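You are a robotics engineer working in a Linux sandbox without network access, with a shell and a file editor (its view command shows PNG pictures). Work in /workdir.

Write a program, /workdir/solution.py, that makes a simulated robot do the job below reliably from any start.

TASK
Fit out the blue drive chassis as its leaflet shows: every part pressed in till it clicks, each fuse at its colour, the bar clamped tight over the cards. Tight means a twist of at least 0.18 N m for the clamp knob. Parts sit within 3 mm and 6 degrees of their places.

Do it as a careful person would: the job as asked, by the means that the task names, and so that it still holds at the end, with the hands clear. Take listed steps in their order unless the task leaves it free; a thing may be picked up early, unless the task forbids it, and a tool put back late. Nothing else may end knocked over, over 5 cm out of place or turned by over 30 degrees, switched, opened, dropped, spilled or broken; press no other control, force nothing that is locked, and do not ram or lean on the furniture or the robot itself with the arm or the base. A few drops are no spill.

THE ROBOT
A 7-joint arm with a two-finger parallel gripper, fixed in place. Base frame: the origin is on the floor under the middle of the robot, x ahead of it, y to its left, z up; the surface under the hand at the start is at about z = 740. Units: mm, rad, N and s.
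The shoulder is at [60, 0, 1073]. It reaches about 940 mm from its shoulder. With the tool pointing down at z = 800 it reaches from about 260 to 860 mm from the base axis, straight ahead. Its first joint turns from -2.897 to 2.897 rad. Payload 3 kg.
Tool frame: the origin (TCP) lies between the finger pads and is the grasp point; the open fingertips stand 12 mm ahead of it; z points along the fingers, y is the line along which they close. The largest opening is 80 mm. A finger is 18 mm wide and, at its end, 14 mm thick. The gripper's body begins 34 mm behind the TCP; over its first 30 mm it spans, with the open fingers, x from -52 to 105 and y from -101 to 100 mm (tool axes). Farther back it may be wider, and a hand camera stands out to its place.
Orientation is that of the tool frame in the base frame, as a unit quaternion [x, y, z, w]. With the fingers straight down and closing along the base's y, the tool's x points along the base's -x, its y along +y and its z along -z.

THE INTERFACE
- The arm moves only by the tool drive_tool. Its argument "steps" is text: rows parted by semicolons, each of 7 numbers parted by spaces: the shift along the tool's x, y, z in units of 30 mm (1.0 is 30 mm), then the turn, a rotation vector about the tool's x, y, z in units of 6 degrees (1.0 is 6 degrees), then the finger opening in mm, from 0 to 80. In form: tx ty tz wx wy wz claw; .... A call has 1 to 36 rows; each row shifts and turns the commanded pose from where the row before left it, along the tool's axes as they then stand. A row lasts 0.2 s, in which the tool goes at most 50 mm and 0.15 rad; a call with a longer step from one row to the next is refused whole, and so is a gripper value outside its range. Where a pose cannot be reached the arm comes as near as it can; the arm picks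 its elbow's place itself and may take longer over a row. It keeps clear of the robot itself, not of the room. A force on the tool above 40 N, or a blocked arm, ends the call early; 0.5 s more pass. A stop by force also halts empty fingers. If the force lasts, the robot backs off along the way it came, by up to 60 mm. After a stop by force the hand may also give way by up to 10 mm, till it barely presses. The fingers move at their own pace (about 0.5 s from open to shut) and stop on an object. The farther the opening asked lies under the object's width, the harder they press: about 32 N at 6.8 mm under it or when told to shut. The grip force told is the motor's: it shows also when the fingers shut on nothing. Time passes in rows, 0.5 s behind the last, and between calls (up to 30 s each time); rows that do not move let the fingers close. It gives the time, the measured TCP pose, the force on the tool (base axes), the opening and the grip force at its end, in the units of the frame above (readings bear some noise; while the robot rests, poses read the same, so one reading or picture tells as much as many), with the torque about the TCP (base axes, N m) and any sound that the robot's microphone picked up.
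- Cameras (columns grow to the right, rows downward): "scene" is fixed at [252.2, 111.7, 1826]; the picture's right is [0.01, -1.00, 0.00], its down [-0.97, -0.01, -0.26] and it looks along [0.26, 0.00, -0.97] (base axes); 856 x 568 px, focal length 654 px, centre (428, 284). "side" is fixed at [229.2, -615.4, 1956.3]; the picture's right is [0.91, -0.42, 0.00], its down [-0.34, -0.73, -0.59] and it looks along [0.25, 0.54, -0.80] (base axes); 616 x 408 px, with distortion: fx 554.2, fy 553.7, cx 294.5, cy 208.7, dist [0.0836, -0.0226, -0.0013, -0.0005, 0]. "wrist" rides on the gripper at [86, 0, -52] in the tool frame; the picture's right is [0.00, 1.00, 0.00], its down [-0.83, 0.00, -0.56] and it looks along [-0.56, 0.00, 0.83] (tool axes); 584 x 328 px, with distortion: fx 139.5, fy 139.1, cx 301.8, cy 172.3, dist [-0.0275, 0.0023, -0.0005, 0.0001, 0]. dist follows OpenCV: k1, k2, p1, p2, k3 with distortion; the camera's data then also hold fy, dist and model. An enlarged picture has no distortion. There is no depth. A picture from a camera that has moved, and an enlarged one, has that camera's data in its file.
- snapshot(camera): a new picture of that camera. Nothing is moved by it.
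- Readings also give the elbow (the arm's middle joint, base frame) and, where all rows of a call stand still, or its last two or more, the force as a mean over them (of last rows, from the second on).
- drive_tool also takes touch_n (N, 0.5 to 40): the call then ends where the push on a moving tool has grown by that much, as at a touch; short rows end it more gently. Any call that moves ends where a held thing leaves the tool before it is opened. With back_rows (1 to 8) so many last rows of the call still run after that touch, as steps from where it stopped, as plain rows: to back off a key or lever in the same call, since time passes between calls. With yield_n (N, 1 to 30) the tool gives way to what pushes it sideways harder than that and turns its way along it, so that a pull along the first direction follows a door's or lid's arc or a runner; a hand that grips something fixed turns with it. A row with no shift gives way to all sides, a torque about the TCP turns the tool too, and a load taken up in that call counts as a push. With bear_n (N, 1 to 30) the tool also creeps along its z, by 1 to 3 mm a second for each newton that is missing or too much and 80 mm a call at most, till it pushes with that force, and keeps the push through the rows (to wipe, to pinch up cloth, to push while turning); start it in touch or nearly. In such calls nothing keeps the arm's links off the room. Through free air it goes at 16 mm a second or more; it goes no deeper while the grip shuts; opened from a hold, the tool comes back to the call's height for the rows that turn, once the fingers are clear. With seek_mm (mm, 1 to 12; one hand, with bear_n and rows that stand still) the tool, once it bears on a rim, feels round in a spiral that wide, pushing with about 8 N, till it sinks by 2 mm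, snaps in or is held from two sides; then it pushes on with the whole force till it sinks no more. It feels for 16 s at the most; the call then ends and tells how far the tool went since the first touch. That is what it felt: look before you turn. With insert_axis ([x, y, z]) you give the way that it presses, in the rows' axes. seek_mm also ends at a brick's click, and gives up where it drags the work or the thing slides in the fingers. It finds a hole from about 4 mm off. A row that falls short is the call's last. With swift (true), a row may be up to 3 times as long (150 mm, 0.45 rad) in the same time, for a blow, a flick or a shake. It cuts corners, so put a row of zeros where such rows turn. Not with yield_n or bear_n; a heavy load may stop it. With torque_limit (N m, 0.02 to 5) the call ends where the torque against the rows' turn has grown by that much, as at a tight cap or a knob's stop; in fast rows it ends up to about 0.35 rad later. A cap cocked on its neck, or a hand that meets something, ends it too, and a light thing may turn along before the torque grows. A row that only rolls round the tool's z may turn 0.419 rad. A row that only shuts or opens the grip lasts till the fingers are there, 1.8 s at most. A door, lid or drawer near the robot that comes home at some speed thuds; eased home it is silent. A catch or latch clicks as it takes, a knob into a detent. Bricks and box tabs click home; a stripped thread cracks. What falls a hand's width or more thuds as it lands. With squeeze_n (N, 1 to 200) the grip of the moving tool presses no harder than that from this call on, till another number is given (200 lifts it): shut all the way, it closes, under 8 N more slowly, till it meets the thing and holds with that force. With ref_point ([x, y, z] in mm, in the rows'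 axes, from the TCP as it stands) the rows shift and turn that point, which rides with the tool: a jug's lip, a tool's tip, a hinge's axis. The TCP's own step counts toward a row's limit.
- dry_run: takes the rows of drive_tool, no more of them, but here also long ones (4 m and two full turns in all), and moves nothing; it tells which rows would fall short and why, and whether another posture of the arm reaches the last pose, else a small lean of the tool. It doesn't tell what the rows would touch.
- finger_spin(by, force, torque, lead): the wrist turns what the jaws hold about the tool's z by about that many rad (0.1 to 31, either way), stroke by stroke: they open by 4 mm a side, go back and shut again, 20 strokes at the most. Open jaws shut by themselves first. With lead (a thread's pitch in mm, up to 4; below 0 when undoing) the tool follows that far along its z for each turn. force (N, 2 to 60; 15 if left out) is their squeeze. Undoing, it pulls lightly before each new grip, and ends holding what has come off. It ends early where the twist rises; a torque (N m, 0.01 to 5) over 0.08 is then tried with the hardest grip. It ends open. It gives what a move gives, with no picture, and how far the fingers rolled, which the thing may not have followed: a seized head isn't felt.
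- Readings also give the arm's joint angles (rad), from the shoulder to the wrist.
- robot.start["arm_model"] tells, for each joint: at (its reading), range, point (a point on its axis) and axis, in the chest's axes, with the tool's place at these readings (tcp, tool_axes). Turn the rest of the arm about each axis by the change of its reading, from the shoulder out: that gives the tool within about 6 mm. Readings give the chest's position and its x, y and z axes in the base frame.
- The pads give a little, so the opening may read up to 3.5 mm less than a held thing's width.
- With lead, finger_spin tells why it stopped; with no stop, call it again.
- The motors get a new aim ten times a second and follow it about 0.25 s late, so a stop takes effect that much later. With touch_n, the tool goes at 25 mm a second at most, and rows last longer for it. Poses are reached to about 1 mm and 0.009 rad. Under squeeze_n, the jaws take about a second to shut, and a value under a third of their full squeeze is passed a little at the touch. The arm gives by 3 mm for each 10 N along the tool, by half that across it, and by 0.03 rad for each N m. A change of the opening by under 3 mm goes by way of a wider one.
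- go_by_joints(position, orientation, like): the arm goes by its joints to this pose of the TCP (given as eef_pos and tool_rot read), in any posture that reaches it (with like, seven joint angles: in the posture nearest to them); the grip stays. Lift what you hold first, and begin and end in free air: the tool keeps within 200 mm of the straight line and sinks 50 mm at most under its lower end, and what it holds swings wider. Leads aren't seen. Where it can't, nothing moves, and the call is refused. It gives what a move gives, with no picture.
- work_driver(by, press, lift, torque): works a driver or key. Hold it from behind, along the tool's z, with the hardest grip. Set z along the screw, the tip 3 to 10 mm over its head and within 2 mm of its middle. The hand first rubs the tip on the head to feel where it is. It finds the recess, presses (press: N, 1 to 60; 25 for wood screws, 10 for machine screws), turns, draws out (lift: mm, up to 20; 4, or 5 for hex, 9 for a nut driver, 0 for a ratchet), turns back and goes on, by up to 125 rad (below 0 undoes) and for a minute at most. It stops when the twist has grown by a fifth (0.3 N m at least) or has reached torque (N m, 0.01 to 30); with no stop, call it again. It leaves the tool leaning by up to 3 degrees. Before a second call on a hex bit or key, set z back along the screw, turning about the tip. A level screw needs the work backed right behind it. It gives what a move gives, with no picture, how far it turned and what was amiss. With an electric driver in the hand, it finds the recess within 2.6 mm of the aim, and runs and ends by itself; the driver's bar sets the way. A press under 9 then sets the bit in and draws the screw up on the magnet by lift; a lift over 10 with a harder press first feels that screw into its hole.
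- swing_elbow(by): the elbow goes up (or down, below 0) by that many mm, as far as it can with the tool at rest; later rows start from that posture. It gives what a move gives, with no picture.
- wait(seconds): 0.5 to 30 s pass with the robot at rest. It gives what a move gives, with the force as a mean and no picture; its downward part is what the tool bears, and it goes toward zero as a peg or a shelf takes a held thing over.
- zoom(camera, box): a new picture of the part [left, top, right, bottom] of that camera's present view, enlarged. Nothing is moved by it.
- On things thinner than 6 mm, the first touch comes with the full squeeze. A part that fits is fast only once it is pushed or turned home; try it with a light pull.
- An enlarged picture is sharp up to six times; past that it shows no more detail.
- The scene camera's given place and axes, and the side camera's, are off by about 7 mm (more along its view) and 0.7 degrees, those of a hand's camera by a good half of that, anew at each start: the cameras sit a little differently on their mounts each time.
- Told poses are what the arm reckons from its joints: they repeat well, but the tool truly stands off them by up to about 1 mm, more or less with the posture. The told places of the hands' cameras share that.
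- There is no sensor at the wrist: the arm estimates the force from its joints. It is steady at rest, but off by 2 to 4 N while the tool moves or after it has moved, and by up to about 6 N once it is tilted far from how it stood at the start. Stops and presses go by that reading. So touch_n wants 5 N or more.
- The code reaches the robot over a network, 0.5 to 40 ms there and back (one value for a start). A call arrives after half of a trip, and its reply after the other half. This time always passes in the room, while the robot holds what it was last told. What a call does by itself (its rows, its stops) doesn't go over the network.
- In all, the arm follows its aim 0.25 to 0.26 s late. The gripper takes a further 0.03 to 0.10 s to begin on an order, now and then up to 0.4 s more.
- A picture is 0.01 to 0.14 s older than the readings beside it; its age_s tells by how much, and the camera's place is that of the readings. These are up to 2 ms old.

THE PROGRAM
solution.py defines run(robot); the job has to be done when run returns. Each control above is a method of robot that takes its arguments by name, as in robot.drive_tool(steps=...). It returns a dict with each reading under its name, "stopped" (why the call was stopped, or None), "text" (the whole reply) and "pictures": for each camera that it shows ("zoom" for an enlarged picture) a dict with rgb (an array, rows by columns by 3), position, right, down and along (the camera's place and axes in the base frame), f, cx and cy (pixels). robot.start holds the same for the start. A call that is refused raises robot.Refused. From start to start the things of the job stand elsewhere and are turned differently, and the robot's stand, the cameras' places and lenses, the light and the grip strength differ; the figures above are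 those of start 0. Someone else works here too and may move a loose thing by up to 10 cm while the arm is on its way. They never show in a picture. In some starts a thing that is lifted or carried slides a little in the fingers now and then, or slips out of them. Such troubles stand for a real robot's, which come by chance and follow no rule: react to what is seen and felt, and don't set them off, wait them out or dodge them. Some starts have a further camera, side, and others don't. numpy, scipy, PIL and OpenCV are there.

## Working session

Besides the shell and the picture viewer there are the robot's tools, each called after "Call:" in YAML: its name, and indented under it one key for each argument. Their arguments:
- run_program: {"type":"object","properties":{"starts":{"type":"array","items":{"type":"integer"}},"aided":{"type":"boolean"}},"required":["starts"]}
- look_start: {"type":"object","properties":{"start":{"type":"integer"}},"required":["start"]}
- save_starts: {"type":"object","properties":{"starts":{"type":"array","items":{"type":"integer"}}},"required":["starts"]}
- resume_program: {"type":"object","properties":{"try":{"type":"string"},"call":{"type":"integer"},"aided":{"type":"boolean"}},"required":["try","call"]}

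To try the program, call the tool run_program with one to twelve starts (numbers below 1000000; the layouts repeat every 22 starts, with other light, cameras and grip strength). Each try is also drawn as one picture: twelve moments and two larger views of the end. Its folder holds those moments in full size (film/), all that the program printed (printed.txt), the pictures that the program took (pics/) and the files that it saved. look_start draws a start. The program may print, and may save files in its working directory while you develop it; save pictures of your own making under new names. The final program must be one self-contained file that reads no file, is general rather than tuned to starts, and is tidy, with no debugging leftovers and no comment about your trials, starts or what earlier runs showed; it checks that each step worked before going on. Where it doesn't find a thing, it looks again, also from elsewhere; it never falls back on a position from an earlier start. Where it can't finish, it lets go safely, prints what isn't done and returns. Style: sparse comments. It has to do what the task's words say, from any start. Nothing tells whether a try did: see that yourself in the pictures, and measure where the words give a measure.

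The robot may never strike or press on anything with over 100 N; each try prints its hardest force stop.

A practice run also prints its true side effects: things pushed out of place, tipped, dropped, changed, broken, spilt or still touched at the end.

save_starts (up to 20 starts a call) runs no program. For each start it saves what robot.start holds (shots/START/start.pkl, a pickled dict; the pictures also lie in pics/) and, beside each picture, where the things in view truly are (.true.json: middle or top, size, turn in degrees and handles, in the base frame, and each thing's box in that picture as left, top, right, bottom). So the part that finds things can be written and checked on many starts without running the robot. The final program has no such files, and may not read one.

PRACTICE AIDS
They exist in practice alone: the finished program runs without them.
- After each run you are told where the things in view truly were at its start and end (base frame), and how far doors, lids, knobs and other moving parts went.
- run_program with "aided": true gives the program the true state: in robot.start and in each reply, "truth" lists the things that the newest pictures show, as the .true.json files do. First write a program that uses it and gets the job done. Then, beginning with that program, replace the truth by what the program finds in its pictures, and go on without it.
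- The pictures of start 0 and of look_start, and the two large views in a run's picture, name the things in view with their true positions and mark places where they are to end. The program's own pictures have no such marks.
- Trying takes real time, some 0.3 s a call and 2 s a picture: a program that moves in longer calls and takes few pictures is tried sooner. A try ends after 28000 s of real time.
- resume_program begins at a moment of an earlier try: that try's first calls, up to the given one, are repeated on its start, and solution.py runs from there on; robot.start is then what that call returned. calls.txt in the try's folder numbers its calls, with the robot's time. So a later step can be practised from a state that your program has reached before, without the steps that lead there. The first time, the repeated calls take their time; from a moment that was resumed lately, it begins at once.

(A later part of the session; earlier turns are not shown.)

```bash
cd /workdir; cat src/50_arm.py src/55_scene.py src/60_cell.py
```

```text
# ---------------------------------------------------------------- the arm

class Linkage:
    """The arm's joints, to foresee what it can reach and where its links will be."""

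    def __init__(self, start):
        model = start["arm_model"]
        chest = pose(np.transpose(start["chest axes"]), start["chest position"])
        self.rest = np.array(model["at"])
        self.low, self.high = np.transpose(model["range"])
        self.points = apply(chest, model["point"])
        self.axes = unit(np.array(model["axis"]) @ chest[:3, :3].T)
        self.tool = chest @ pose(Rotation.from_matrix(np.transpose(model["tool_axes"])).as_matrix(), model["tcp"])
        wrist = apply(inv(self.tool), self.points[5])
        self.wrist_depth, self.wrist_radius = -wrist[2], norm(wrist[:2])
        stretched = [self.forward(np.r_[self.rest[:3], bend, self.rest[4:]])[1] for bend in np.arange(.2, .9, .05)]
        self.reach = max(norm(points[5] - points[1]) for points in stretched)

    def slack(self, tools):
        """How much reach the arm has to spare, at best, in poses in the base frame."""
        way = apply(tools, -self.wrist_depth * Z) - self.points[1]
        along = (way * tools[:, :3, 2]).sum(1)
        return self.reach - np.hypot(along, np.sqrt((way ** 2).sum(1) - along ** 2) - self.wrist_radius)

    def forward(self, joints):
        turns = Rotation.from_rotvec(self.axes * (joints - self.rest)[:, None]).as_matrix()
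        links = pose(turns, self.points - np.einsum("nij,nj->ni", turns, self.points))
        for i in range(1, 7):
            links[i] = links[i - 1] @ links[i]
        points = np.einsum("nij,nj->ni", links[:, :3, :3], self.points) + links[:, :3, 3]
        return links[6] @ self.tool, points, np.einsum("nij,nj->ni", links[:, :3, :3], self.axes)

    def solve(self, target, joints=None, rounds=12):
        """Joint angles for a pose in the base frame, or None; with no joints given, elbow up."""
        centring = .3 if joints is None else 0
        if joints is None:
            azimuth = np.arctan2(target[1, 3], target[0, 3])
            roll = azimuth - np.radians(bearing(target)[1])
            roll = (roll + 1.25 * np.pi) % (2 * np.pi) - 1.25 * np.pi
            joints, rounds = np.array([azimuth, .5, 0, 1.7, 0, .9, roll]), 30
        for _ in range(rounds):
            tool, points, axes = self.forward(joints)
            error = np.r_[(target - tool)[:3, 3] / 300, untwist(target @ inv(tool))[3:]]
            if norm(error) < .002:
                return joints
            rates = np.vstack([np.cross(axes, tool[:3, 3] - points).T / 300, axes.T])
            back = rates.T @ inv(rates @ rates.T + 1e-3 * np.eye(6))
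            wish = np.array([0, 0, -centring * joints[2], 0, 0, 0, 0])
            step = back @ error + min(1, 20 * norm(error)) * (wish - back @ rates @ wish)
            joints = joints + step * min(1, .4 / abs(step).max())
            joints = np.clip(joints, self.low + (.08, .08, .08, .42, .08, .1, .1), self.high - .1)
        return None

    def balls(self, joints):
        """Centres and radii of spheres round the wrist and the forearm."""
        _, points, axes = self.forward(joints)
        places = [(0, 0, 62), (90, 0, 60), (85, 90, 52), (70, 170, 55), (0, 260, 68)]
        return [(points[5] + side * axes[5] - back * axes[4], radius) for side, back, radius in places]


def bearing(T):
    """A tool pose as its swing away from straight down and its yaw in degrees."""
    tilt = swing(-Z, T[:3, 2])
    return tilt, heading(-(spin(-tilt) @ T)[:3, 0])


def between(A, B, mm=42., degrees=7.5, long_way=False):
    """Poses from A (left out) to B, a row apart at the most."""
    (tilt_a, yaw_a), (tilt_b, yaw_b) = bearing(A), bearing(B)
    yaw = (yaw_b - yaw_a + 180) % 360 - 180
    yaw -= 360 * np.sign(yaw) * long_way
    way = (B - A)[:3, 3]
    count = int(max(norm(way) / mm, (abs(yaw) + np.degrees(norm(tilt_b - tilt_a))) / degrees)) + 1
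    return [shift(*(A[:3, 3] + t * way)) @ spin(tilt_a + t * (tilt_b - tilt_a)) @ turn(Z, yaw_a + t * yaw) @ DOWN
            for t in np.arange(1, count + 1) / count]


class Arm:
    """Drives the robot in the chassis frame and keeps track of the commanded pose."""

    def __init__(self, robot):
        self.robot, self.reading = robot, robot.start
        self.linkage = Linkage(robot.start)
        self.camera = Picture(robot.start["pictures"]["wrist"])
        self.frame, self.lens = np.eye(4), np.eye(4)
        self.aim = self.tool
        self.mount = inv(self.tool) @ self.camera.told
        self.opening = self.width
        self.snapped = False

    @property
    def tool(self):
        rotation = Rotation.from_quat(self.reading["tool_rot"]).as_matrix()
        return inv(self.frame) @ pose(rotation, self.reading["eef_pos"])

    @property
    def width(self):
        return self.reading["gripper_width"]

    @property
    def force(self):
        return np.array(self.reading["ft_force"])

    @property
    def joints(self):
        return np.array(self.reading["joint angles"])

    def set_frame(self, frame, lens):
        self.aim = inv(frame) @ self.frame @ self.aim
        self.frame, self.lens = frame, lens

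    def take(self, reply):
        self.reading = reply
        self.snapped |= any(sound in reply["text"] for sound in ("snap", "click"))
        extra = [l for l in reply["text"].split("\n") if not l.startswith(("time_s", "eef_pos", "tool_rot", "ft_", "mean force", "gripper_", "joint", "elbow", "chest"))]  #dbg
        LOG.append(f"{reply['time_s']} {self.tool[:3, 3]} tilt {np.degrees(bearing(self.tool)[0][:2])} yaw {bearing(self.tool)[1]:.1f} err {(self.tool - self.aim)[:3, 3]} F {reply['ft_force']} Tz {reply['ft_torque'][2]} w {self.width} {reply['gripper_force']} q {reply['joint angles']} {' '.join(extra)}")  #dbg
        return reply["stopped"]

    def drive(self, path, **options):
        """Goes through the poses, one row each, and tells why it stopped early, if it did."""
        for first in range(0, len(path), 36):
            start, rows = self.aim, []
            for target in path[first:first + 36]:
                step = untwist(inv(self.aim) @ target)
                rows.append([*step[:3] / 30, *np.degrees(step[3:]) / 6, self.opening])
                self.aim = target
            steps = ";".join(" ".join(f"{value:.5f}" for value in row) for row in rows)
            try:
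                stopped = self.take(self.robot.drive_tool(steps=steps, **options))
            except self.robot.Refused as refusal:
                self.aim = start
                raise Trouble(f"a move was refused ({refusal})")
            if not stopped and "out of reach" in self.reading["text"] and self.miss(self.aim) > 3:
                stopped = "stopped at the end of its reach"
            if stopped:
                way = unit((self.aim - start)[:3, 3])
                on_line = shift(*way * (way @ (self.tool - self.aim)[:3, 3])) @ self.aim
                self.aim = on_line if "row's line" in stopped and np.allclose(start[:3, :3], self.aim[:3, :3]) else self.tool
                return stopped
        return None

    def miss(self, target):
        """How far the tool is from a pose; a degree counts as a mm."""
        way = untwist(inv(target) @ self.tool)
        return norm(np.r_[way[:3], np.degrees(way[3:])])

    def resync(self):
        """In free air, draws the reckoned command towards the measured place."""
        self.aim = shift(*.35 * (self.tool - self.aim)[:3, 3]) @ self.aim

    def raise_elbow(self):
        with suppress(self.robot.Refused):
            self.take(self.robot.swing_elbow(by=150))

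    def move(self, target, mm=42., **options):
        return self.drive(between(self.aim, target, mm), **options)

    def nudge(self, way, mm=42., **options):
        return self.move(shift(*way) @ self.aim, mm, **options)

    def grip(self, opening, **options):
        self.opening = float(np.clip(opening, 0, 80))
        return self.drive([self.aim] * 2, **options)

    def settle(self, target, tip=(0, 0, 0), within=.3, degrees=.5):
        """Brings a point of the tool exactly to its place, against the joints' friction."""
        for _ in range(7):
            miss = apply(target, tip) - apply(self.tool, tip)
            twisted = untwist(inv(self.tool) @ target)[3:]
            straight = np.degrees(norm(twisted)) < degrees
            if norm(miss * (1, 1, .5)) < within and straight:
                return
            turned = self.aim if straight else self.aim @ shift(*tip) @ spin(.6 * twisted) @ inv(shift(*tip))
            if self.move(shift(*.6 * miss * min(1, 5 / norm(miss))) @ turned):
                return

    def photograph(self, point, zoom):
        """An enlarged picture of the hand camera, round a point."""
        self.camera.T = self.tool @ self.mount @ self.lens
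        half = self.camera.size / 2 / zoom
        middle = np.clip(self.camera.project(np.asarray(point, float)), half, self.camera.size - half)
        box = [round(float(value), 1) for value in (*middle - half, *middle + half)]
        picture = Picture(self.robot.zoom(camera="wrist", box=box)["pictures"]["zoom"])
        picture.T = inv(self.frame) @ picture.told @ self.lens
        picture.tool = picture.T @ inv(self.mount @ self.lens)
        picture.hand = finger_shape(round(self.width)).placed(picture.tool) + PALM.placed(picture.tool)[:1]
        picture.number = len(SHOTS); SHOTS.append((picture.told, picture.T, picture.tool, self.width))  #dbg
        return picture


# ---------------------------------------------------------------- what is known of the table

def over_chassis(point):
    return CHASSIS.solids[2].outside(point * (1, 1, 0) + 6 * Z) < -2


class Scene:
    """Fixtures, parts and clutter. Until they have been seen, generous bounds stand for them."""

    def __init__(self):
        self.fixtures = {"chassis": (CHASSIS, np.eye(4)), "wall": (WALL, np.eye(4)),
                         "leaflet": (LEAFLET, shift(100)), "other leaflet": (LEAFLET, shift(100, -690))}
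        self.parts, self.pictures, self.blanks = [], [], []
        self.clutter = np.full(Ground.SIZE, 95, np.float32)
        self.grounds = {}

    def place_of(self, name):
        return self.fixtures[name][1] if name in self.fixtures else None

    def loose(self, kind=None):
        return [part for part in self.parts if not part.fitted and kind in (None, part.kind)]

    def doubt(self, part):
        """Notes that a part may have moved, which puts the pictures out of date."""
        part.doubted, self.pictures = True, []

    def solids(self, *without):
        things = [*self.fixtures.values(), *((p.kind.shape, p.T) for p in self.parts if p not in without and p.grasp is None)]
        return [solid for shape, T in things for solid in shape.placed(T)]

    def around(self, point, *without, radius=170):
        """The solids that may hide something at the point."""
        return [solid for solid in self.solids(*without) if solid.outside(point) < radius]

    def ground(self, *without):
        solids = self.solids(*without)
        key = (sum(solid.corners.sum() for solid in solids), len(solids), self.clutter.sum())
        if key not in self.grounds:
            self.grounds = dict([*self.grounds.items()][-2:] + [(key, Ground(solids, self.clutter))])
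        return self.grounds[key]

    def floors(self, kind, point):
        """The levels at which a part near the point may rest."""
        if over_chassis(point):
            highest = self.ground().under(point + grid(-12, 13, -12, 13, 6)).max()
            return list(np.arange(BOARD_TOP, max(highest, SOCKET_TOP) + 1, 5.3))
        floors = [0]
        for name, level in (("tray", TRAY_TOP), ("rack", RACK_TOP)):
            if name in self.fixtures:
                shape, T = self.fixtures[name]
                if shape.placed(T)[0].outside(point * (1, 1, 0) + 3 * Z) < 8:
                    floors += [level, max(level - (4 if kind is KNOB else kind.sink), 0)]
        return floors

    def overlap(self, part):
        """How deep a part's body would reach into something else."""
        points = apply(part.T, part.kind.shape.solids[0].skin(5))
        return -min([points[:, 2].min()] + [solid.outside(points).min() for solid in self.around(part.middle, part, radius=40)])

    def in_sight(self, eyes, point):
        """For each eye, the share of a small disc round the point that it sees."""
        solids = self.around(point, *(part for part in self.parts if norm(part.middle - point) < 15))
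        spots = point + np.column_stack([ring(0, 0, 8, 6), np.full(6, 3)])
        return np.mean([first_hit(solids, spot, np.reshape(eyes, (-1, 3)) - spot) > 1 for spot in spots], 0)

    def views(self, point, most, least_scale=0.):
        """The closest pictures that show a point from different sides."""
        pictures = [p for p in self.pictures if p.scale(point) >= least_scale and p.shows(point, 20)]
        pictures.sort(key=lambda p: -p.scale(point))
        chosen = []
        for picture, share in zip(pictures, self.in_sight([p.eye for p in pictures], point)):
            apart = all(norm(swing(unit(picture.eye - point), unit(other.eye - point))) > .22 for other in chosen)
            if apart and share > .3 and first_hit(picture.hand, picture.eye, (point - picture.eye)[None])[0] > 1:
                chosen.append(picture)
        return chosen[:most]

    def find_fixtures(self):
        pictures, walls = self.pictures, CHASSIS.solids

        def settle_on(name, shape, guesses, least):
            T = max(guesses, key=lambda T: agreement(shape, [T] * len(pictures), pictures, walls))
            T, poses = fit(shape, T, pictures, (4, 4, .5, .003, .003, .03), (4, 3, 2, 1.5, 1), walls)
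            note(name, untwist(T) * (1, 1, 1, 57, 57, 57), agreement(shape, poses, pictures, walls))  #dbg
            if agreement(shape, poses, pictures, walls) > least:
                self.fixtures[name] = (shape, T)

        for name, ys in (("leaflet", (-30, 30)), ("other leaflet", (-750, -690))):
            seeing = [p for p in pictures if len(visible_edges(LEAFLET, shift(125, ys[1]), p, walls)[0]) > 60]
            guesses = [slide_onto(LEAFLET, shift(125, y), p, 35, walls) for p in seeing for y in ys]
            settle_on(name, LEAFLET, guesses + [shift(125, ys[1])], .45)
        tray = spot_flat(TRAY, TRAY_TOP, pictures, grid(-260, 240, -520, 420, 2), range(0, 360, 3))
        settle_on("tray", TRAY, [tray], .4)

    def spot_rack(self):
        """The rack's rough place, by its row of card handles."""
        pictures, area = self.pictures, grid(-400, 290, -520, 440, 2)
        depths = [depth_image(picture, self.solids()) for picture in pictures]
        handles = hull(pictures, [p.mask("red", "blue") for p in pictures], depths, area + 82 * Z)[0] ** 3

        def template(yaw, step):
            x, y, _ = np.moveaxis(grid(-90, 91, -90, 91, step) @ turn(Z, yaw)[:3, :3], -1, 0)
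            return (abs(x) < 20) * (abs(y) < 70) * (abs((y + 15) % RACK_PITCH - 15) < 6) - .3 * (abs(x) < 32) * (abs(y) < 80)

        return best_match(handles.astype(np.float32), template, area, range(-90, 90, 2))[1]

    def candidates(self, colour, near=None, radius=150):
        """Points at which a part of this colour may lie, the likeliest first."""
        area = grid(-420, 280, -520, 440, 3) if near is None else grid(-radius, radius, -radius, radius, 3) + near * (1, 1, 0)
        solids = self.solids()
        depths = [depth_image(picture, solids) for picture in self.pictures]
        found = blobs(colour, self.pictures, depths, area.astype(np.float32), range(4, 40 if near is None else 61, 7))
        leaflet = LEAFLET.placed(self.place_of("leaflet"))[0]

        def unlikely(point):
            return leaflet.outside(point) < 7 or any(norm(point - blank) < 15 for blank in self.blanks)

        found.sort(key=lambda blob: -blob[0] * (.3 if unlikely(blob[1]) else 1))
        return [point for _, point in found if min(solid.outside(point) for solid in solids) > -1]


# ---------------------------------------------------------------- getting about and looking

class Cell:
    """The arm in its surroundings: safe ways and good views."""

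    def __init__(self, robot):
        self.arm = Arm(robot)
        self.scene = Scene()
        self.load = None

    def can_hold(self, tool, ground, joints=None):
        """Joint angles at which the arm reaches the pose with its links clear, or None."""
        joints = self.arm.linkage.solve(self.arm.frame @ tool, joints)
        if joints is not None:
            back = inv(self.arm.frame)
            if all(ground.misses_ball(apply(back, centre), radius) for centre, radius in self.arm.linkage.balls(joints)):
                return joints
        return None

    def can_follow(self, path, ground):
        joints = self.arm.joints
        for tool in path:
            solved = self.can_hold(tool, ground, joints)
            if solved is None and norm((tool - self.arm.aim)[:3, 3]) > 60:
                return False
            joints = joints if solved is None else solved
        return True

    def routes(self, target, ground, width):
        """Clear ways to the target, the lowest and straightest first: the rows up, and the rest."""
        start = self.arm.aim
        load = None if self.load is None else apply(inv(self.load.grasp), self.load.kind.skin)
        lowest = min(start[2, 3], target[2, 3])
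        for long_way, detour, level in product((False, True), (None, -40, -160), np.arange(lowest, max(lowest + 1, 360), 20)):
            first, last = (shift(z=max(0, level - T[2, 3])) @ T for T in (start, target))
            corners = [first, *(shift(min(0, detour - T[0, 3])) @ T for T in (first, last) if detour), last]
            legs = [(a, b, long_way and abs(bearing(a)[1] - bearing(b)[1]) > 1) for a, b in zip(corners, corners[1:])]
            swept = [T for a, b, around in legs for T in between(a, b, 20, 8, around)]
            if ground.hand_room(np.array([first] + swept), width, load).min() >= 12:
                cross = [T for a, b, around in legs for T in between(a, b, long_way=around)]
                sink = [last] + between(last, target, 30) if level > target[2, 3] + 1 else []
                yield between(start, first) if level > start[2, 3] + 1 else [], cross + sink

    def travel(self, target, opening=None):
        """Rises, crosses clear of everything and comes down to the target."""
        arm, ground = self.arm, self.scene.ground()
        opening = arm.opening if opening is None else opening
        if abs(arm.joints[2]) > .35 and arm.aim[2, 3] > 90:
            arm.raise_elbow()
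        fallback = None
        for rise, rest in islice(self.routes(target, ground, opening if self.load is None else arm.width), 0, None, 4):
            if self.can_follow((rise + rest)[::-2][::-1], ground):
                break
            fallback = fallback or (rise, rest)
        else:
            if fallback is None or self.can_hold(target, ground) is None:
                raise Trouble("there was no free way to a place")
            rise, rest = fallback
            note("fallback route")  #dbg
        if opening != arm.opening:
            self.follow(rise)
            rise, arm.opening = [], opening
        self.follow(rise + rise[-1:] + rest + [target] * 2)
        if arm.miss(target) > 8:
            arm.aim = arm.tool
            raise Trouble("the arm fell short of a place")

    def follow(self, path):
        stopped = self.arm.drive(path)
        self.check_load()
        if stopped:
            raise Trouble(f"the arm was {stopped}")
        self.arm.resync()

    def holds(self):
        return self.load is not None and self.arm.width > min(self.load.kind.size) - 4

    def check_load(self):
        if self.load is not None and not self.holds():
            raise Trouble(f"the {self.load.kind.name} slipped out of the fingers")

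    def camera_pose(self, eye, rotation):
        tool = rotation.copy()
        tool[:3, 3] = eye - tool[:3, :3] @ self.arm.mount[:3, 3]
        return tool

    def viewpoints(self, point, distance, earlier, yaws):
        """Tool poses from which the hand camera sees the point, the best first."""
        ground, options = self.scene.ground(), []
        here, (_, yaw_now) = self.arm.aim[:3, 3], bearing(self.arm.aim)
        backs = np.array([(x, y, np.sin(elevation)) for elevation, count in ((1.54, 1), (1.26, 8), (1, 12), (.77, 12))
                          for x, y in ring(0, 0, np.cos(elevation), count)])
        for back, share in zip(backs, self.scene.in_sight(point + distance * backs, point)):
            novelty = min([.6] + [norm(swing(back, unit(eye - point))) for eye in earlier])
            cost = -150 * share - 230 * novelty - 29 * np.arcsin(back[2])
            for yaw in yaws:
                upright = turn(Z, yaw) @ DOWN
                tilt = swing(upright[:3, :3] @ (-.31, 0, .95), -back)
                tilt *= max(0, 1 - .36 / norm(tilt))
                tool = self.camera_pose(point + distance * back, spin(tilt) @ upright)
                options.append((cost + 60 * norm(tilt) + .1 * abs(yaw - yaw_now) + .03 * norm(tool[:3, 3] - here), tool))
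        for _, tool in sorted(options, key=lambda option: option[0]):
            if ground.hand_room(tool[None], 80)[0] >= 12 and self.can_hold(tool, ground) is not None:
                yield tool

    def look(self, point, distance=230, zoom=4, earlier=(), yaws=range(-90, 151, 30)):
        """A picture of the point, from another side than the earlier eyes."""
        for _, tool in zip(range(4), self.viewpoints(point, distance, earlier, yaws)):
            with suppress(Trouble):
                self.travel(tool, 80)
                self.scene.pictures.append(self.arm.photograph(point, zoom))
                return self.scene.pictures[-1]
        return None

    def views(self, point, count=3, distance=230, zoom=4):
        """Close pictures of a point from several sides; takes those that are missing."""
        tried = []
        while len(tried) <= count:
            found = self.scene.views(point, count, 95 * zoom / distance)
            picture = len(found) < count and self.look(point, distance, zoom, tried + [p.eye for p in found])
            if not picture:
                break
            tried.append(picture.eye)
        return self.scene.views(point, count)

    def find_chassis(self):
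        """Finds the chassis and calibrates the hand camera on it."""
        arm = self.arm
        level = grid(-200, 1100, -1100, 1100, 6, 755)
        pictures = [Picture(data) for data in arm.robot.start["pictures"].values()]
        _, rough = max((spot_chassis(p, level, range(-90, 91, 5)) for p in pictures), key=lambda match: match[0])
        arm.set_frame(rough @ shift(z=-15), arm.lens)
        views = [((-190, 0, 330), 0, 0 * X, 2.5), ((-70, -200, 250), 90, 0 * X, 4), ((-140, -80, 230), 0, 25 * X, 4),
                 ((-210, 0, 210), 0, -25 * Y, 4), ((-140, 80, 230), 0, -25 * X, 4), ((-100, 160, 250), -70, 0 * X, 4)]
        pictures, pads = [], apply(inv(arm.mount), 9 * X)
        for eye, yaw, tilt, zoom in views:
            try:
                self.travel(self.camera_pose(eye, spin(np.radians(tilt)) @ turn(Z, yaw) @ DOWN), 80)
            except Trouble:
                continue
            picture = arm.photograph((-20, eye[1] / 6, 20), zoom)
            found = np.eye(4)
            if not pictures:
                score, found = spot_chassis(picture, grid(-250, 250, -300, 300, 2.5, 15), range(-12, 13))
                note("chassis", score, untwist(found))  #dbg
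                found = found @ shift(z=-15)
            found = slide_onto(CHASSIS, found, picture, 12)
            found, _ = fit(CHASSIS, found, [picture], (5, 5, 5, .01, .01, .03), (4, 3, 2, 1.5))
            note("view", untwist(found) * (1, 1, 1, 57, 57, 57), support(CHASSIS, found, picture).mean())  #dbg
            picture.T = inv(found) @ picture.T
            pictures.append(picture)
            arm.set_frame(*calibrate(pictures, arm.frame, arm.lens, pads))
        if len(pictures) < 4 or agreement(CHASSIS, [np.eye(4)] * len(pictures), pictures) < .3:
            raise Trouble("the chassis was not found")
        arm.grip(20)
        aside = finger_offset(arm.photograph(arm.tool[:3, 3], 2.6), arm.width)
        arm.set_frame(*calibrate(pictures, arm.frame, arm.lens @ shift(-aside), pads, pinned=True))
        note("frame", untwist(arm.frame) * (1, 1, 1, 57.3, 57.3, 57.3), "lens", untwist(arm.lens) * (1, 1, 1, 57, 57, 57), "aside", aside)  #dbg
        self.scene.pictures = pictures
```

```bash
cd /workdir; cat src/65_finder.py src/70_planner.py
```

```text
# ---------------------------------------------------------------- keeping track of the parts

class Finder:
    """Keeps the scene's list of parts true."""
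    SURVEY = ((-240, 310), (-240, 90), (-240, -130), (-240, -350), (-60, -390), (110, -360),
              (80, -170), (-60, -170), (-60, 180), (-50, 360), (90, 250))
    SURE, LIKELY, OWN_SIDE = .62, .4, -410

    def __init__(self, cell):
        self.cell, self.scene = cell, cell.scene

    def survey(self):
        for x, y in self.SURVEY:
            self.cell.look(np.array([x, y, 0.]), 390, 2.4, yaws=[0])
        return list(self.scene.pictures)

    def take_stock(self):
        scene = self.scene
        overview = self.survey()
        scene.find_fixtures()
        self.find_cards()
        scene.clutter = clutter_map(overview, scene.solids(), scene.clutter)
        if self.find_bar():
            scene.fixtures["rests"] = (RESTS, scene.parts[-1].T)
        self.search(SMALL_PARTS)
        scene.clutter = clutter_map(overview, scene.solids(), scene.clutter)

    def missing(self, kind):
        return sum(wanted is kind for wanted, _ in SEATS) - sum(part.kind is kind for part in self.scene.parts)

    def add(self, part):
        note("found", part.kind.name, part.middle, "up", part.T[2, :3], "yaw", heading(part.T[:3, 0]), "merit", part.merit)  #dbg
        self.scene.parts.append(part)
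        return part

    def find_cards(self):
        """Finds the cards, which lean a little in their slots, and the rack by them."""
        rack, foot = self.scene.spot_rack(), shift(z=-76)
        slots = [shift(0, k * RACK_PITCH, RACK_CARD_TOP) for k in range(-2, 3)]
        views = self.cell.views(apply(rack, 60 * Z), 3, 280, 3)
        cards = [Part(AXIS_CARD, rack @ slot) for slot in slots]
        for reach in (7, 2):
            for i, slot in enumerate(slots):
                others = RACK.placed(rack) + [solid for card in cards if card is not cards[i] for solid in card.solids]
                top = apply(rack @ slot, -5 * Z)[None]
                kind = max(CARDS, key=lambda kind: sum(p.read(p.mask(kind.colours[0]), top)[0] for p in views))
                guesses = [slide_onto(kind.shape, rack @ slot @ foot @ turn(X, angle) @ inv(foot), picture, reach, others)
                           for angle in (-2.2, 2.2) for picture in views]
                tries = [refine(kind, T, views, others, (1.5, 1.5, .7, .02, .01, .03), (2, 1.2, .8)) for T in guesses]
                cards[i] = max(tries + [cards[i]], key=lambda card: card.merit)
            off = np.median([untwist(inv(rack @ slot @ foot) @ card.T @ foot) for card, slot in zip(cards, slots)], 0)
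            rack = rack @ twist(off * (1, 1, 0, 0, 0, 1))
        self.scene.fixtures["rack"] = (RACK, rack)
        self.accept(card for card in cards if card.merit > .2)

    def find_bar(self):
        scene, area = self.scene, grid(-420, 280, -520, 440, 2)
        for level in (20, 8):
            T = spot_flat(BAR.shape, level, scene.pictures, area, range(0, 180, 2))
            T, _ = fit(BAR.shape, T, scene.pictures, (5, 5, 6, .03, .04, .03), (4, 3, 2, 1.5), scene.solids())
            if self.confirm(Part(BAR, T)):
                return True
        return False

    def confirm(self, guess):
        """Adds a part that stands about where it was thought to."""
        views = self.cell.views(guess.middle, 3, *((270, 2.6) if guess.kind is BAR else ()))
        part = views and refine(guess.kind, guess.T, views, self.scene.around(guess.middle))
        note("confirm", guess.kind.name, guess.middle, part and part.merit)  #dbg
        return part and part.merit > (self.SURE if part.kind in SMALL_PARTS else self.LIKELY) and self.add(part)

    def examine(self, point, kinds):
        """The part that best explains close pictures of a point."""
        scene, best = self.scene, None
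        for count in (3, 5):
            views = self.cell.views(point, count)
            if not views:
                break
            tries = [locate(kind, point, views, scene.around(point), scene.floors(kind, point)) for kind in kinds]
            for part, _ in tries:
                part.merit -= .08 * np.clip(scene.overlap(part) - 2, 0, 6)
            best, lead = max(tries, key=lambda found: found[0].merit)
            note("examine", point, [(p.kind.name, round(p.merit, 2), round(l, 2)) for p, l in tries], [v.number for v in views])  #dbg
            if best.merit < .2 or best.merit > self.SURE and lead > .03:
                break
            point = best.middle
        return best

    def search(self, kinds, near=None):
        """Examines the spots of the right colours until no part of these kinds is missing."""
        for colour in dict.fromkeys(kind.colours[0] for kind in kinds):
            rivals = [kind for kind in SMALL_PARTS + CARDS if kind.colours[0] == colour]
            wanted, reserve = [kind for kind in kinds if kind in rivals], []
            spots = self.scene.candidates(colour, near)[:sum(map(self.missing, rivals)) + 5]
            note("spots", colour, [p.round().astype(int).tolist() for p in spots])  #dbg
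            for point in spots:
                if any(map(self.missing, wanted)) and self.is_new(point):
                    part = self.examine(point, rivals)
                    if part and part.merit > self.SURE:
                        self.accept([part])
                    elif part and part.merit > self.LIKELY and part.middle[1] > self.OWN_SIDE:
                        reserve.append(part)
                    else:
                        self.scene.blanks.append(point)
            self.accept(sorted(reserve, key=lambda part: -part.merit))

    def is_new(self, point):
        return all(part.solids[0].outside(point) > 2 for part in self.scene.parts)

    def accept(self, parts):
        for part in parts:
            if self.missing(part.kind) and self.is_new(part.middle):
                self.add(part)

    def refresh(self, kind):
        """Looks again at the parts in doubt, and all over the table if none of this kind is at hand."""
        scene = self.scene
        for part in scene.loose():
            if part.doubted:
                self.find_again(part)
        if not scene.loose(kind):
            scene.pictures = []
            overview = self.survey()
            self.find(kind)
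            scene.clutter = clutter_map(overview, scene.solids(), scene.clutter)

    def find_again(self, part):
        """Looks for a part where it was last known, then round about."""
        kind, point = part.kind, part.middle
        self.scene.parts.remove(part)
        missing = self.missing(kind)
        if (part.merit or kind is BAR) and self.confirm(part):
            return
        if kind is not BAR:
            found = self.examine(point, [kind])
            self.accept([found] if found and found.merit > self.SURE else [])
        if self.missing(kind) == missing:
            eyes = []
            for _ in range(4):
                picture = self.cell.look(point * (1, 1, 0), 340, 1.9, eyes)
                eyes += [picture.eye] if picture else []
            self.find(kind, point)

    def find(self, kind, near=None):
        if kind is BAR:
            self.find_bar()
        else:
            self.search([kind], near)


# ---------------------------------------------------------------- choosing grasps and places

STEEPEST, DETOUR, KNOB_OPENING = 56, 9., 37
PROUD = {BLOCK: 7.5, KNOB: 5.5}


@dataclass
class Grasps:
    """Tool poses in a part's frame, the width that each must span, and the risk in each."""
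    poses: np.ndarray
    widths: np.ndarray
    risks: np.ndarray

    def __getitem__(self, which):
        return Grasps(self.poses[which], self.widths[which], self.risks[which])

    def thinned(self):
        """The indices of a few of the best grasps from each direction."""
        families = {}
        for i in np.argsort(self.risks):
            families.setdefault(tuple(self.poses[i, :3, :3].round(2).ravel()), []).append(i)
        return np.array([i for members in families.values() for i in members[:7:3]][:600])


@lru_cache(None)
def grasps_of(kind):
    """All the ways to have both pads on the body and nothing else against the hand."""
    pad = grid(-8, 9, -5, 11, 1).reshape(-1, 3)[:, (0, 2, 1)]
    offsets = np.array([shift(x, 0, z) for x in range(-10, 11, 2) for z in range(-22, 3)])
    holds = np.concatenate([turn(Y, angle) @ DOWN @ offsets for angle in range(-180, 180, 5)])
    x, _, z = np.moveaxis(apply(holds, pad).astype(np.float32), -1, 0)
    (length, width, height), overall = kind.size, -kind.shape.corners[:, 2].min()
    sides = [(shift(*kind.middle), 9 if kind.round else length, height, width, 0)]
    if not kind.round and kind is not BAR:
        sides.append((shift(*kind.middle) @ turn(Z, 90), width, height, length, 2.5))
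    if kind in SMALL_PARTS and not kind.round:
        sides.append((shift(z=-overall / 2) @ turn(X, 90), length, width, overall, 5))
    rows = []
    for side, (frame, breadth, depth, span, risk) in enumerate(sides):
        touching = (abs(x) <= breadth / 2) & (abs(z) <= depth / 2)
        area = touching.sum(1) + 1e-3
        risks = risk + 2 * np.maximum(min(200, .9 * area.max()) / area - 1, 0)
        risks += .2 * abs((x * touching).sum(1) / area) + .02 * abs(holds[:, 0, 3])
        firm = (area > 35) & ((side < 2) | (np.hypot(abs(x) - 5, z).min(1) < .8))
        poses, risks = frame @ holds[firm], risks[firm]
        across, along, ahead = np.moveaxis(apply(inv(poses), kind.skin[::2]), -1, 0)
        clear = ~((abs(across) < 10) & (abs(along) > span / 2 + .5) & (ahead < 13) | (abs(across) < 25) & (ahead < -30)).any(1)
        rows += [(turn(Z, yaw) @ poses[clear] @ turn(Z, roll), np.full(clear.sum(), span), risks[clear])
                 for yaw in range(0, 180 if kind.round else 1, 36) for roll in (0, 180)]
    return Grasps(*(np.concatenate(column) for column in zip(*rows)))


def spans(part, tools):
    """How wide the fingers have to be to pass the body."""
    x, y, z = np.moveaxis(apply(inv(tools) @ part.T, part.kind.shape.solids[0].skin(5)), -1, 0)
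    return 2 * (abs(y) * ((abs(x) < 12) & (z < 15))).max(-1)


def steepness(tools):
    return 180 - lean(tools)


def approach(tool):
    """The way up and out of a grasp, between the pads."""
    return unit(Z - tool[2, 1] * tool[:3, 1])


@dataclass
class Plan:
    """Place is the part's pose where it is let go; pick is the tool's pose where it is taken."""
    cost: float
    index: int
    place: np.ndarray
    home: bool
    grasp: np.ndarray = None
    pick: np.ndarray = None
    span: float = 0.
    opening: float = 0.


class Planner:
    """Finds the safest way to a seat: straight there, or by way of a rest for a better grasp."""

    def __init__(self, cell):
        self.cell, self.scene = cell, cell.scene
        self.least = {}

    def hazard(self, ground, tools, openings, care=1.):
        """For each tool pose, the risk of touching something or falling short, and the fingers' spare room."""
        slack = self.cell.arm.linkage.slack(self.cell.arm.frame @ tools)
        room, risk = np.full(len(tools), -1), np.full(len(tools), np.inf)
        for opening in np.unique(openings.round()):
            same = (openings.round() == opening) & (slack > 3)
            room[same] = ground.finger_room(tools[same], opening)
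        palm = ground.palm_room(tools[room >= 0])
        risk[room >= 0] = np.where(palm < 1, np.inf, np.interp(palm, Ground.MARGINS, (0, 12, 6, 3, 1.2, .4, 0)))
        risk += care * np.interp(room, Ground.MARGINS, (7, 4, 2, 1.2, .5, .2, 0)) + np.interp(slack, (3, 10, 30), (4, 1, 0))
        return risk, room

    def free_spots(self, ground, near):
        room = cv2.distanceTransform((ground.height < 1).astype(np.uint8), cv2.DIST_L2, 3)
        points = grid(-330, -140, -300, 300, 10).reshape(-1, 3)
        merit = np.minimum(room.take(ground.cells(points)), 110) - .06 * norm(points - near, axis=1)
        for _ in range(3):
            spot = points[merit.argmax()]
            merit[norm(points - spot, axis=1) < 70] = -np.inf
            yield spot

    def holders(self, part):
        """Empty places that keep a part upright, as poses of its body's bottom."""
        tray, rack = self.scene.place_of("tray"), self.scene.place_of("rack")
        places = []
        if part.kind in FUSES and tray is not None:
            places = [tray @ shift(x, y, TRAY_TOP) for x, y in TRAY_POCKETS]
        if part.kind in CARDS and rack is not None:
            places = [rack @ shift(0, k * RACK_PITCH, RACK_CARD_TOP - part.kind.size[2]) for k in range(-2, 3)]
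        others = [solid for other in self.scene.parts if other is not part for solid in other.solids]
        return [T for T in places if all(solid.outside(T[:3, 3]) > 12 for solid in others)]

    def rests(self, part, ground):
        """Poses in which to set a part down for another grasp, and what each costs."""
        kind, rests = part.kind, []
        for holder, yaw in product(self.holders(part), (0, 180)):
            for angle in (0, 5, -5, 9, -9, 13, -13) if kind in FUSES else (0,):
                T = holder @ turn(Z, yaw) @ shift(z=.08 * abs(angle)) @ turn(X, angle) @ shift(z=kind.size[2])
                rests.append((T, DETOUR + (angle / 8) ** 2))
        ways = [(Z, 1 if kind.steady else 5, kind.steady), (-Z, 6, 0)]
        ways += [(up, 3.5, 12) for up in (Y, -Y)] + [(up, 4, 6) for up in (X, -X)]
        spots = list(self.free_spots(ground, part.middle))
        for up, detours, slack in [] if kind in CARDS and rests else ways:
            leans = [(X, 0)] + [(axis, share * slack) for axis in (X, Y) for share in (-1, -.5, .5, 1) if slack]
            for axis, angle in leans:
                T = turn(axis, angle) @ upright_on(up) @ shift(*-kind.middle)
                T = shift(z=-apply(T, kind.shape.corners)[:, 2].min()) @ T
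                cost = detours * DETOUR + 2.5 * (angle / (slack or 1)) ** 2
                rests += [(shift(*spot) @ turn(Z, yaw) @ T, cost + .3 * rank)
                          for rank, spot in enumerate(spots) for yaw in range(0, 360, 30)]
        return (np.array(column) for column in zip(*rests))

    def can_right(self, kind, T, ground):
        """Whether the hand would have room for the steep grasp that stands the part up from this pose."""
        tool = shift(*apply(T, kind.middle) * (1, 1, 0) + 17 * Z) @ turn(Z, heading(T[:3, 2])) @ turn(Y, 46) @ DOWN
        return abs(T[2, 2]) > .8 or (ground.hand_room(shift(z=6) @ tool[None], 40)[0] >= 3
                                     and self.cell.can_hold(tool, ground) is not None)

    def pair(self, kind, grasps, places, costs, ground, home, usable, bound=99.):
        """The best of the grasps with the best of the places, if they cost less than the bound."""
        raised = shift(z=PROUD.get(kind, 4.) if home else 0) @ places
        tilts = np.degrees(np.arccos(np.clip(-places[:, 2, :3] @ grasps.poses[:, :3, 2].T, -1, 1)))
        i, j = np.nonzero(tilts < STEEPEST)
        palms = apply(grasps.poses, PALM.corners[:40])
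        above = np.einsum("nk,npk->np", raised[i, 2, :3], palms[j]).min(1) + raised[i, 2, 3] > 1
        i, j = i[above], j[above]
        floors = costs[i] + grasps.risks[j] + (tilts[i, j] / (10 if home else 35)) ** 2
        order, best = np.argsort(floors)[:30000], None
        for first in range(0, len(order), 600):
            batch = order[first:first + 600]
            if floors[batch[0]] > bound:
                break
            tools = raised[i[batch]] @ grasps.poses[j[batch]]
            totals = floors[batch] + self.hazard(ground, tools, grasps.widths[j[batch]] + 2.4, .4 if home else 1)[0]
            totals += abs(np.arctan2(tools[:, 1, 0], -tools[:, 0, 0])) / (1 if home else 7)
            for k in np.argsort(totals)[:60]:
                place, index = places[i[batch[k]]], j[batch[k]]
                if totals[k] < bound and usable(index) and self.cell.can_hold(tools[k], ground) is not None:
                    if self.can_right(kind, place, ground):
                        best, bound = Plan(totals[k], index, place, home, grasps.poses[index]), totals[k]
        return best

    def homeward(self, kind, seat, grasps, ground, usable):
        """The best way into the seat; its cost is counted from that of the ideal grasp."""
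        period = 36 if kind.round else 180 if kind.symmetric else 360
        seats = np.array([seat @ turn(Z, yaw) for yaw in range(0, 360, period)])
        key = seat.tobytes()
        if key not in self.least:
            ideal = self.pair(kind, grasps_of(kind), seats[:1], np.zeros(1), ground, True, lambda index: True)
            self.least[key] = ideal.cost if ideal else 0
        return self.pair(kind, grasps, seats, np.full(len(seats), -self.least[key]), ground, True, usable)

    def place(self, part, seat, grasps, usable=lambda index: True):
        """The best of the grasps, and where to let go with it."""
        ground = self.scene.ground(part)
        plan = None if seat is None else self.homeward(part.kind, seat, grasps, ground, usable)
        if plan is None or plan.cost > DETOUR + grasps.risks.min():
            few = grasps.thinned()
            detour = self.pair(part.kind, grasps[few], *self.rests(part, ground), ground, False,
                               lambda index: usable(few[index]), plan.cost if plan else 99)
            if detour:
                plan, detour.index = detour, few[detour.index]
        return plan

    def stroke(self, knob, seat):
        """The hold on a knob at the start of a stroke, as upright as reach allows, and the stroke's angle."""
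        ground, yaws = self.scene.ground(knob), np.arange(150, -151, -6)
        for tilt in (0, 12, 20, 28, 36):
            level = 6 * np.cos(np.radians(tilt)) + 9 * np.sin(np.radians(tilt)) - 13
            holds = np.array([shift(z=level) @ turn(Z, yaw) @ turn(Y, -tilt) @ DOWN @ shift(z=-6) for yaw in yaws])
            risks, _ = self.hazard(ground, seat @ holds, np.full(len(yaws), KNOB_OPENING))
            joints = [self.cell.can_hold(tool, ground) for tool in shift(z=24) @ seat @ holds]
            risks += [np.inf if angles is None or abs(angles[6]) > 2.6 else .3 * abs(angles[6]) for angles in joints]
            for sweep in (156, 120, 96):
                worst = np.lib.stride_tricks.sliding_window_view(risks, sweep // 6 + 1).max(1)
                if worst.min() < 9:
                    note("stroke plan", tilt, sweep, yaws[worst.argmin()], worst.min())  #dbg
                    return holds[worst.argmin()], sweep
        raise Trouble("a knob was out of reach for turning")

    def plan(self, part, seat, turns=(0,), shunned=()):
        """How to take a part and where to let it go. The closing fingers may level it, or turn it by these angles."""
        ground = self.scene.ground(part)
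        up = np.eye(3)[abs(part.T[2, :3]).argmax()]
        levelling = swing(part.T[:3, :3] @ up * np.sign(part.T[2, :3] @ up), Z)
        rows = []
        for nudge in [np.radians(angle) * Z for angle in turns] + [levelling] * int(norm(levelling) > .03):
            nudged, grasps = shift(*part.middle) @ spin(nudge) @ shift(*-part.middle) @ part.T, grasps_of(part.kind)
            grasps = grasps[grasps.poses[:, :3, 2] @ nudged[2, :3] < -np.cos(np.radians(STEEPEST))]
            grasps = grasps[ground.under(apply(nudged @ grasps.poses, 12 * Z)) < apply(nudged @ grasps.poses, 12 * Z)[:, 2]]
            tools = nudged @ grasps.poses
            widths = spans(part, tools) if nudge.any() else grasps.widths
            risks, room = self.hazard(ground, tools, widths + 3)
            risks += grasps.risks + (steepness(tools) / 35) ** 2 + 12 * norm(nudge) + 15 * abs(tools[:, 2, 1])
            for tool in shunned:
                risks += 4 * (abs(tools - tool)[:, :3, :3].max((1, 2)) < .2) * (norm((tools - tool)[:, :3, 3], axis=1) < 12)
            columns = grasps.poses, grasps.widths, risks, tools, widths + 3 + np.clip(room, 0, 9)
            rows.append([column[np.isfinite(risks)] for column in columns])
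        *columns, tools, openings = (np.concatenate(column) for column in zip(*rows))

        @lru_cache(None)
        def usable(i):
            way_in = np.array([shift(*approach(tools[i]) * back) @ tools[i] for back in (6, 15, 30)])
            return ground.finger_room(way_in, openings[i]).min() >= 0 and self.cell.can_hold(tools[i], ground) is not None

        plan = self.place(part, seat, Grasps(*columns), usable) if len(tools) else None
        if plan:
            plan.pick, plan.span, plan.opening = tools[plan.index], columns[1][plan.index], openings[plan.index]
        return plan
```

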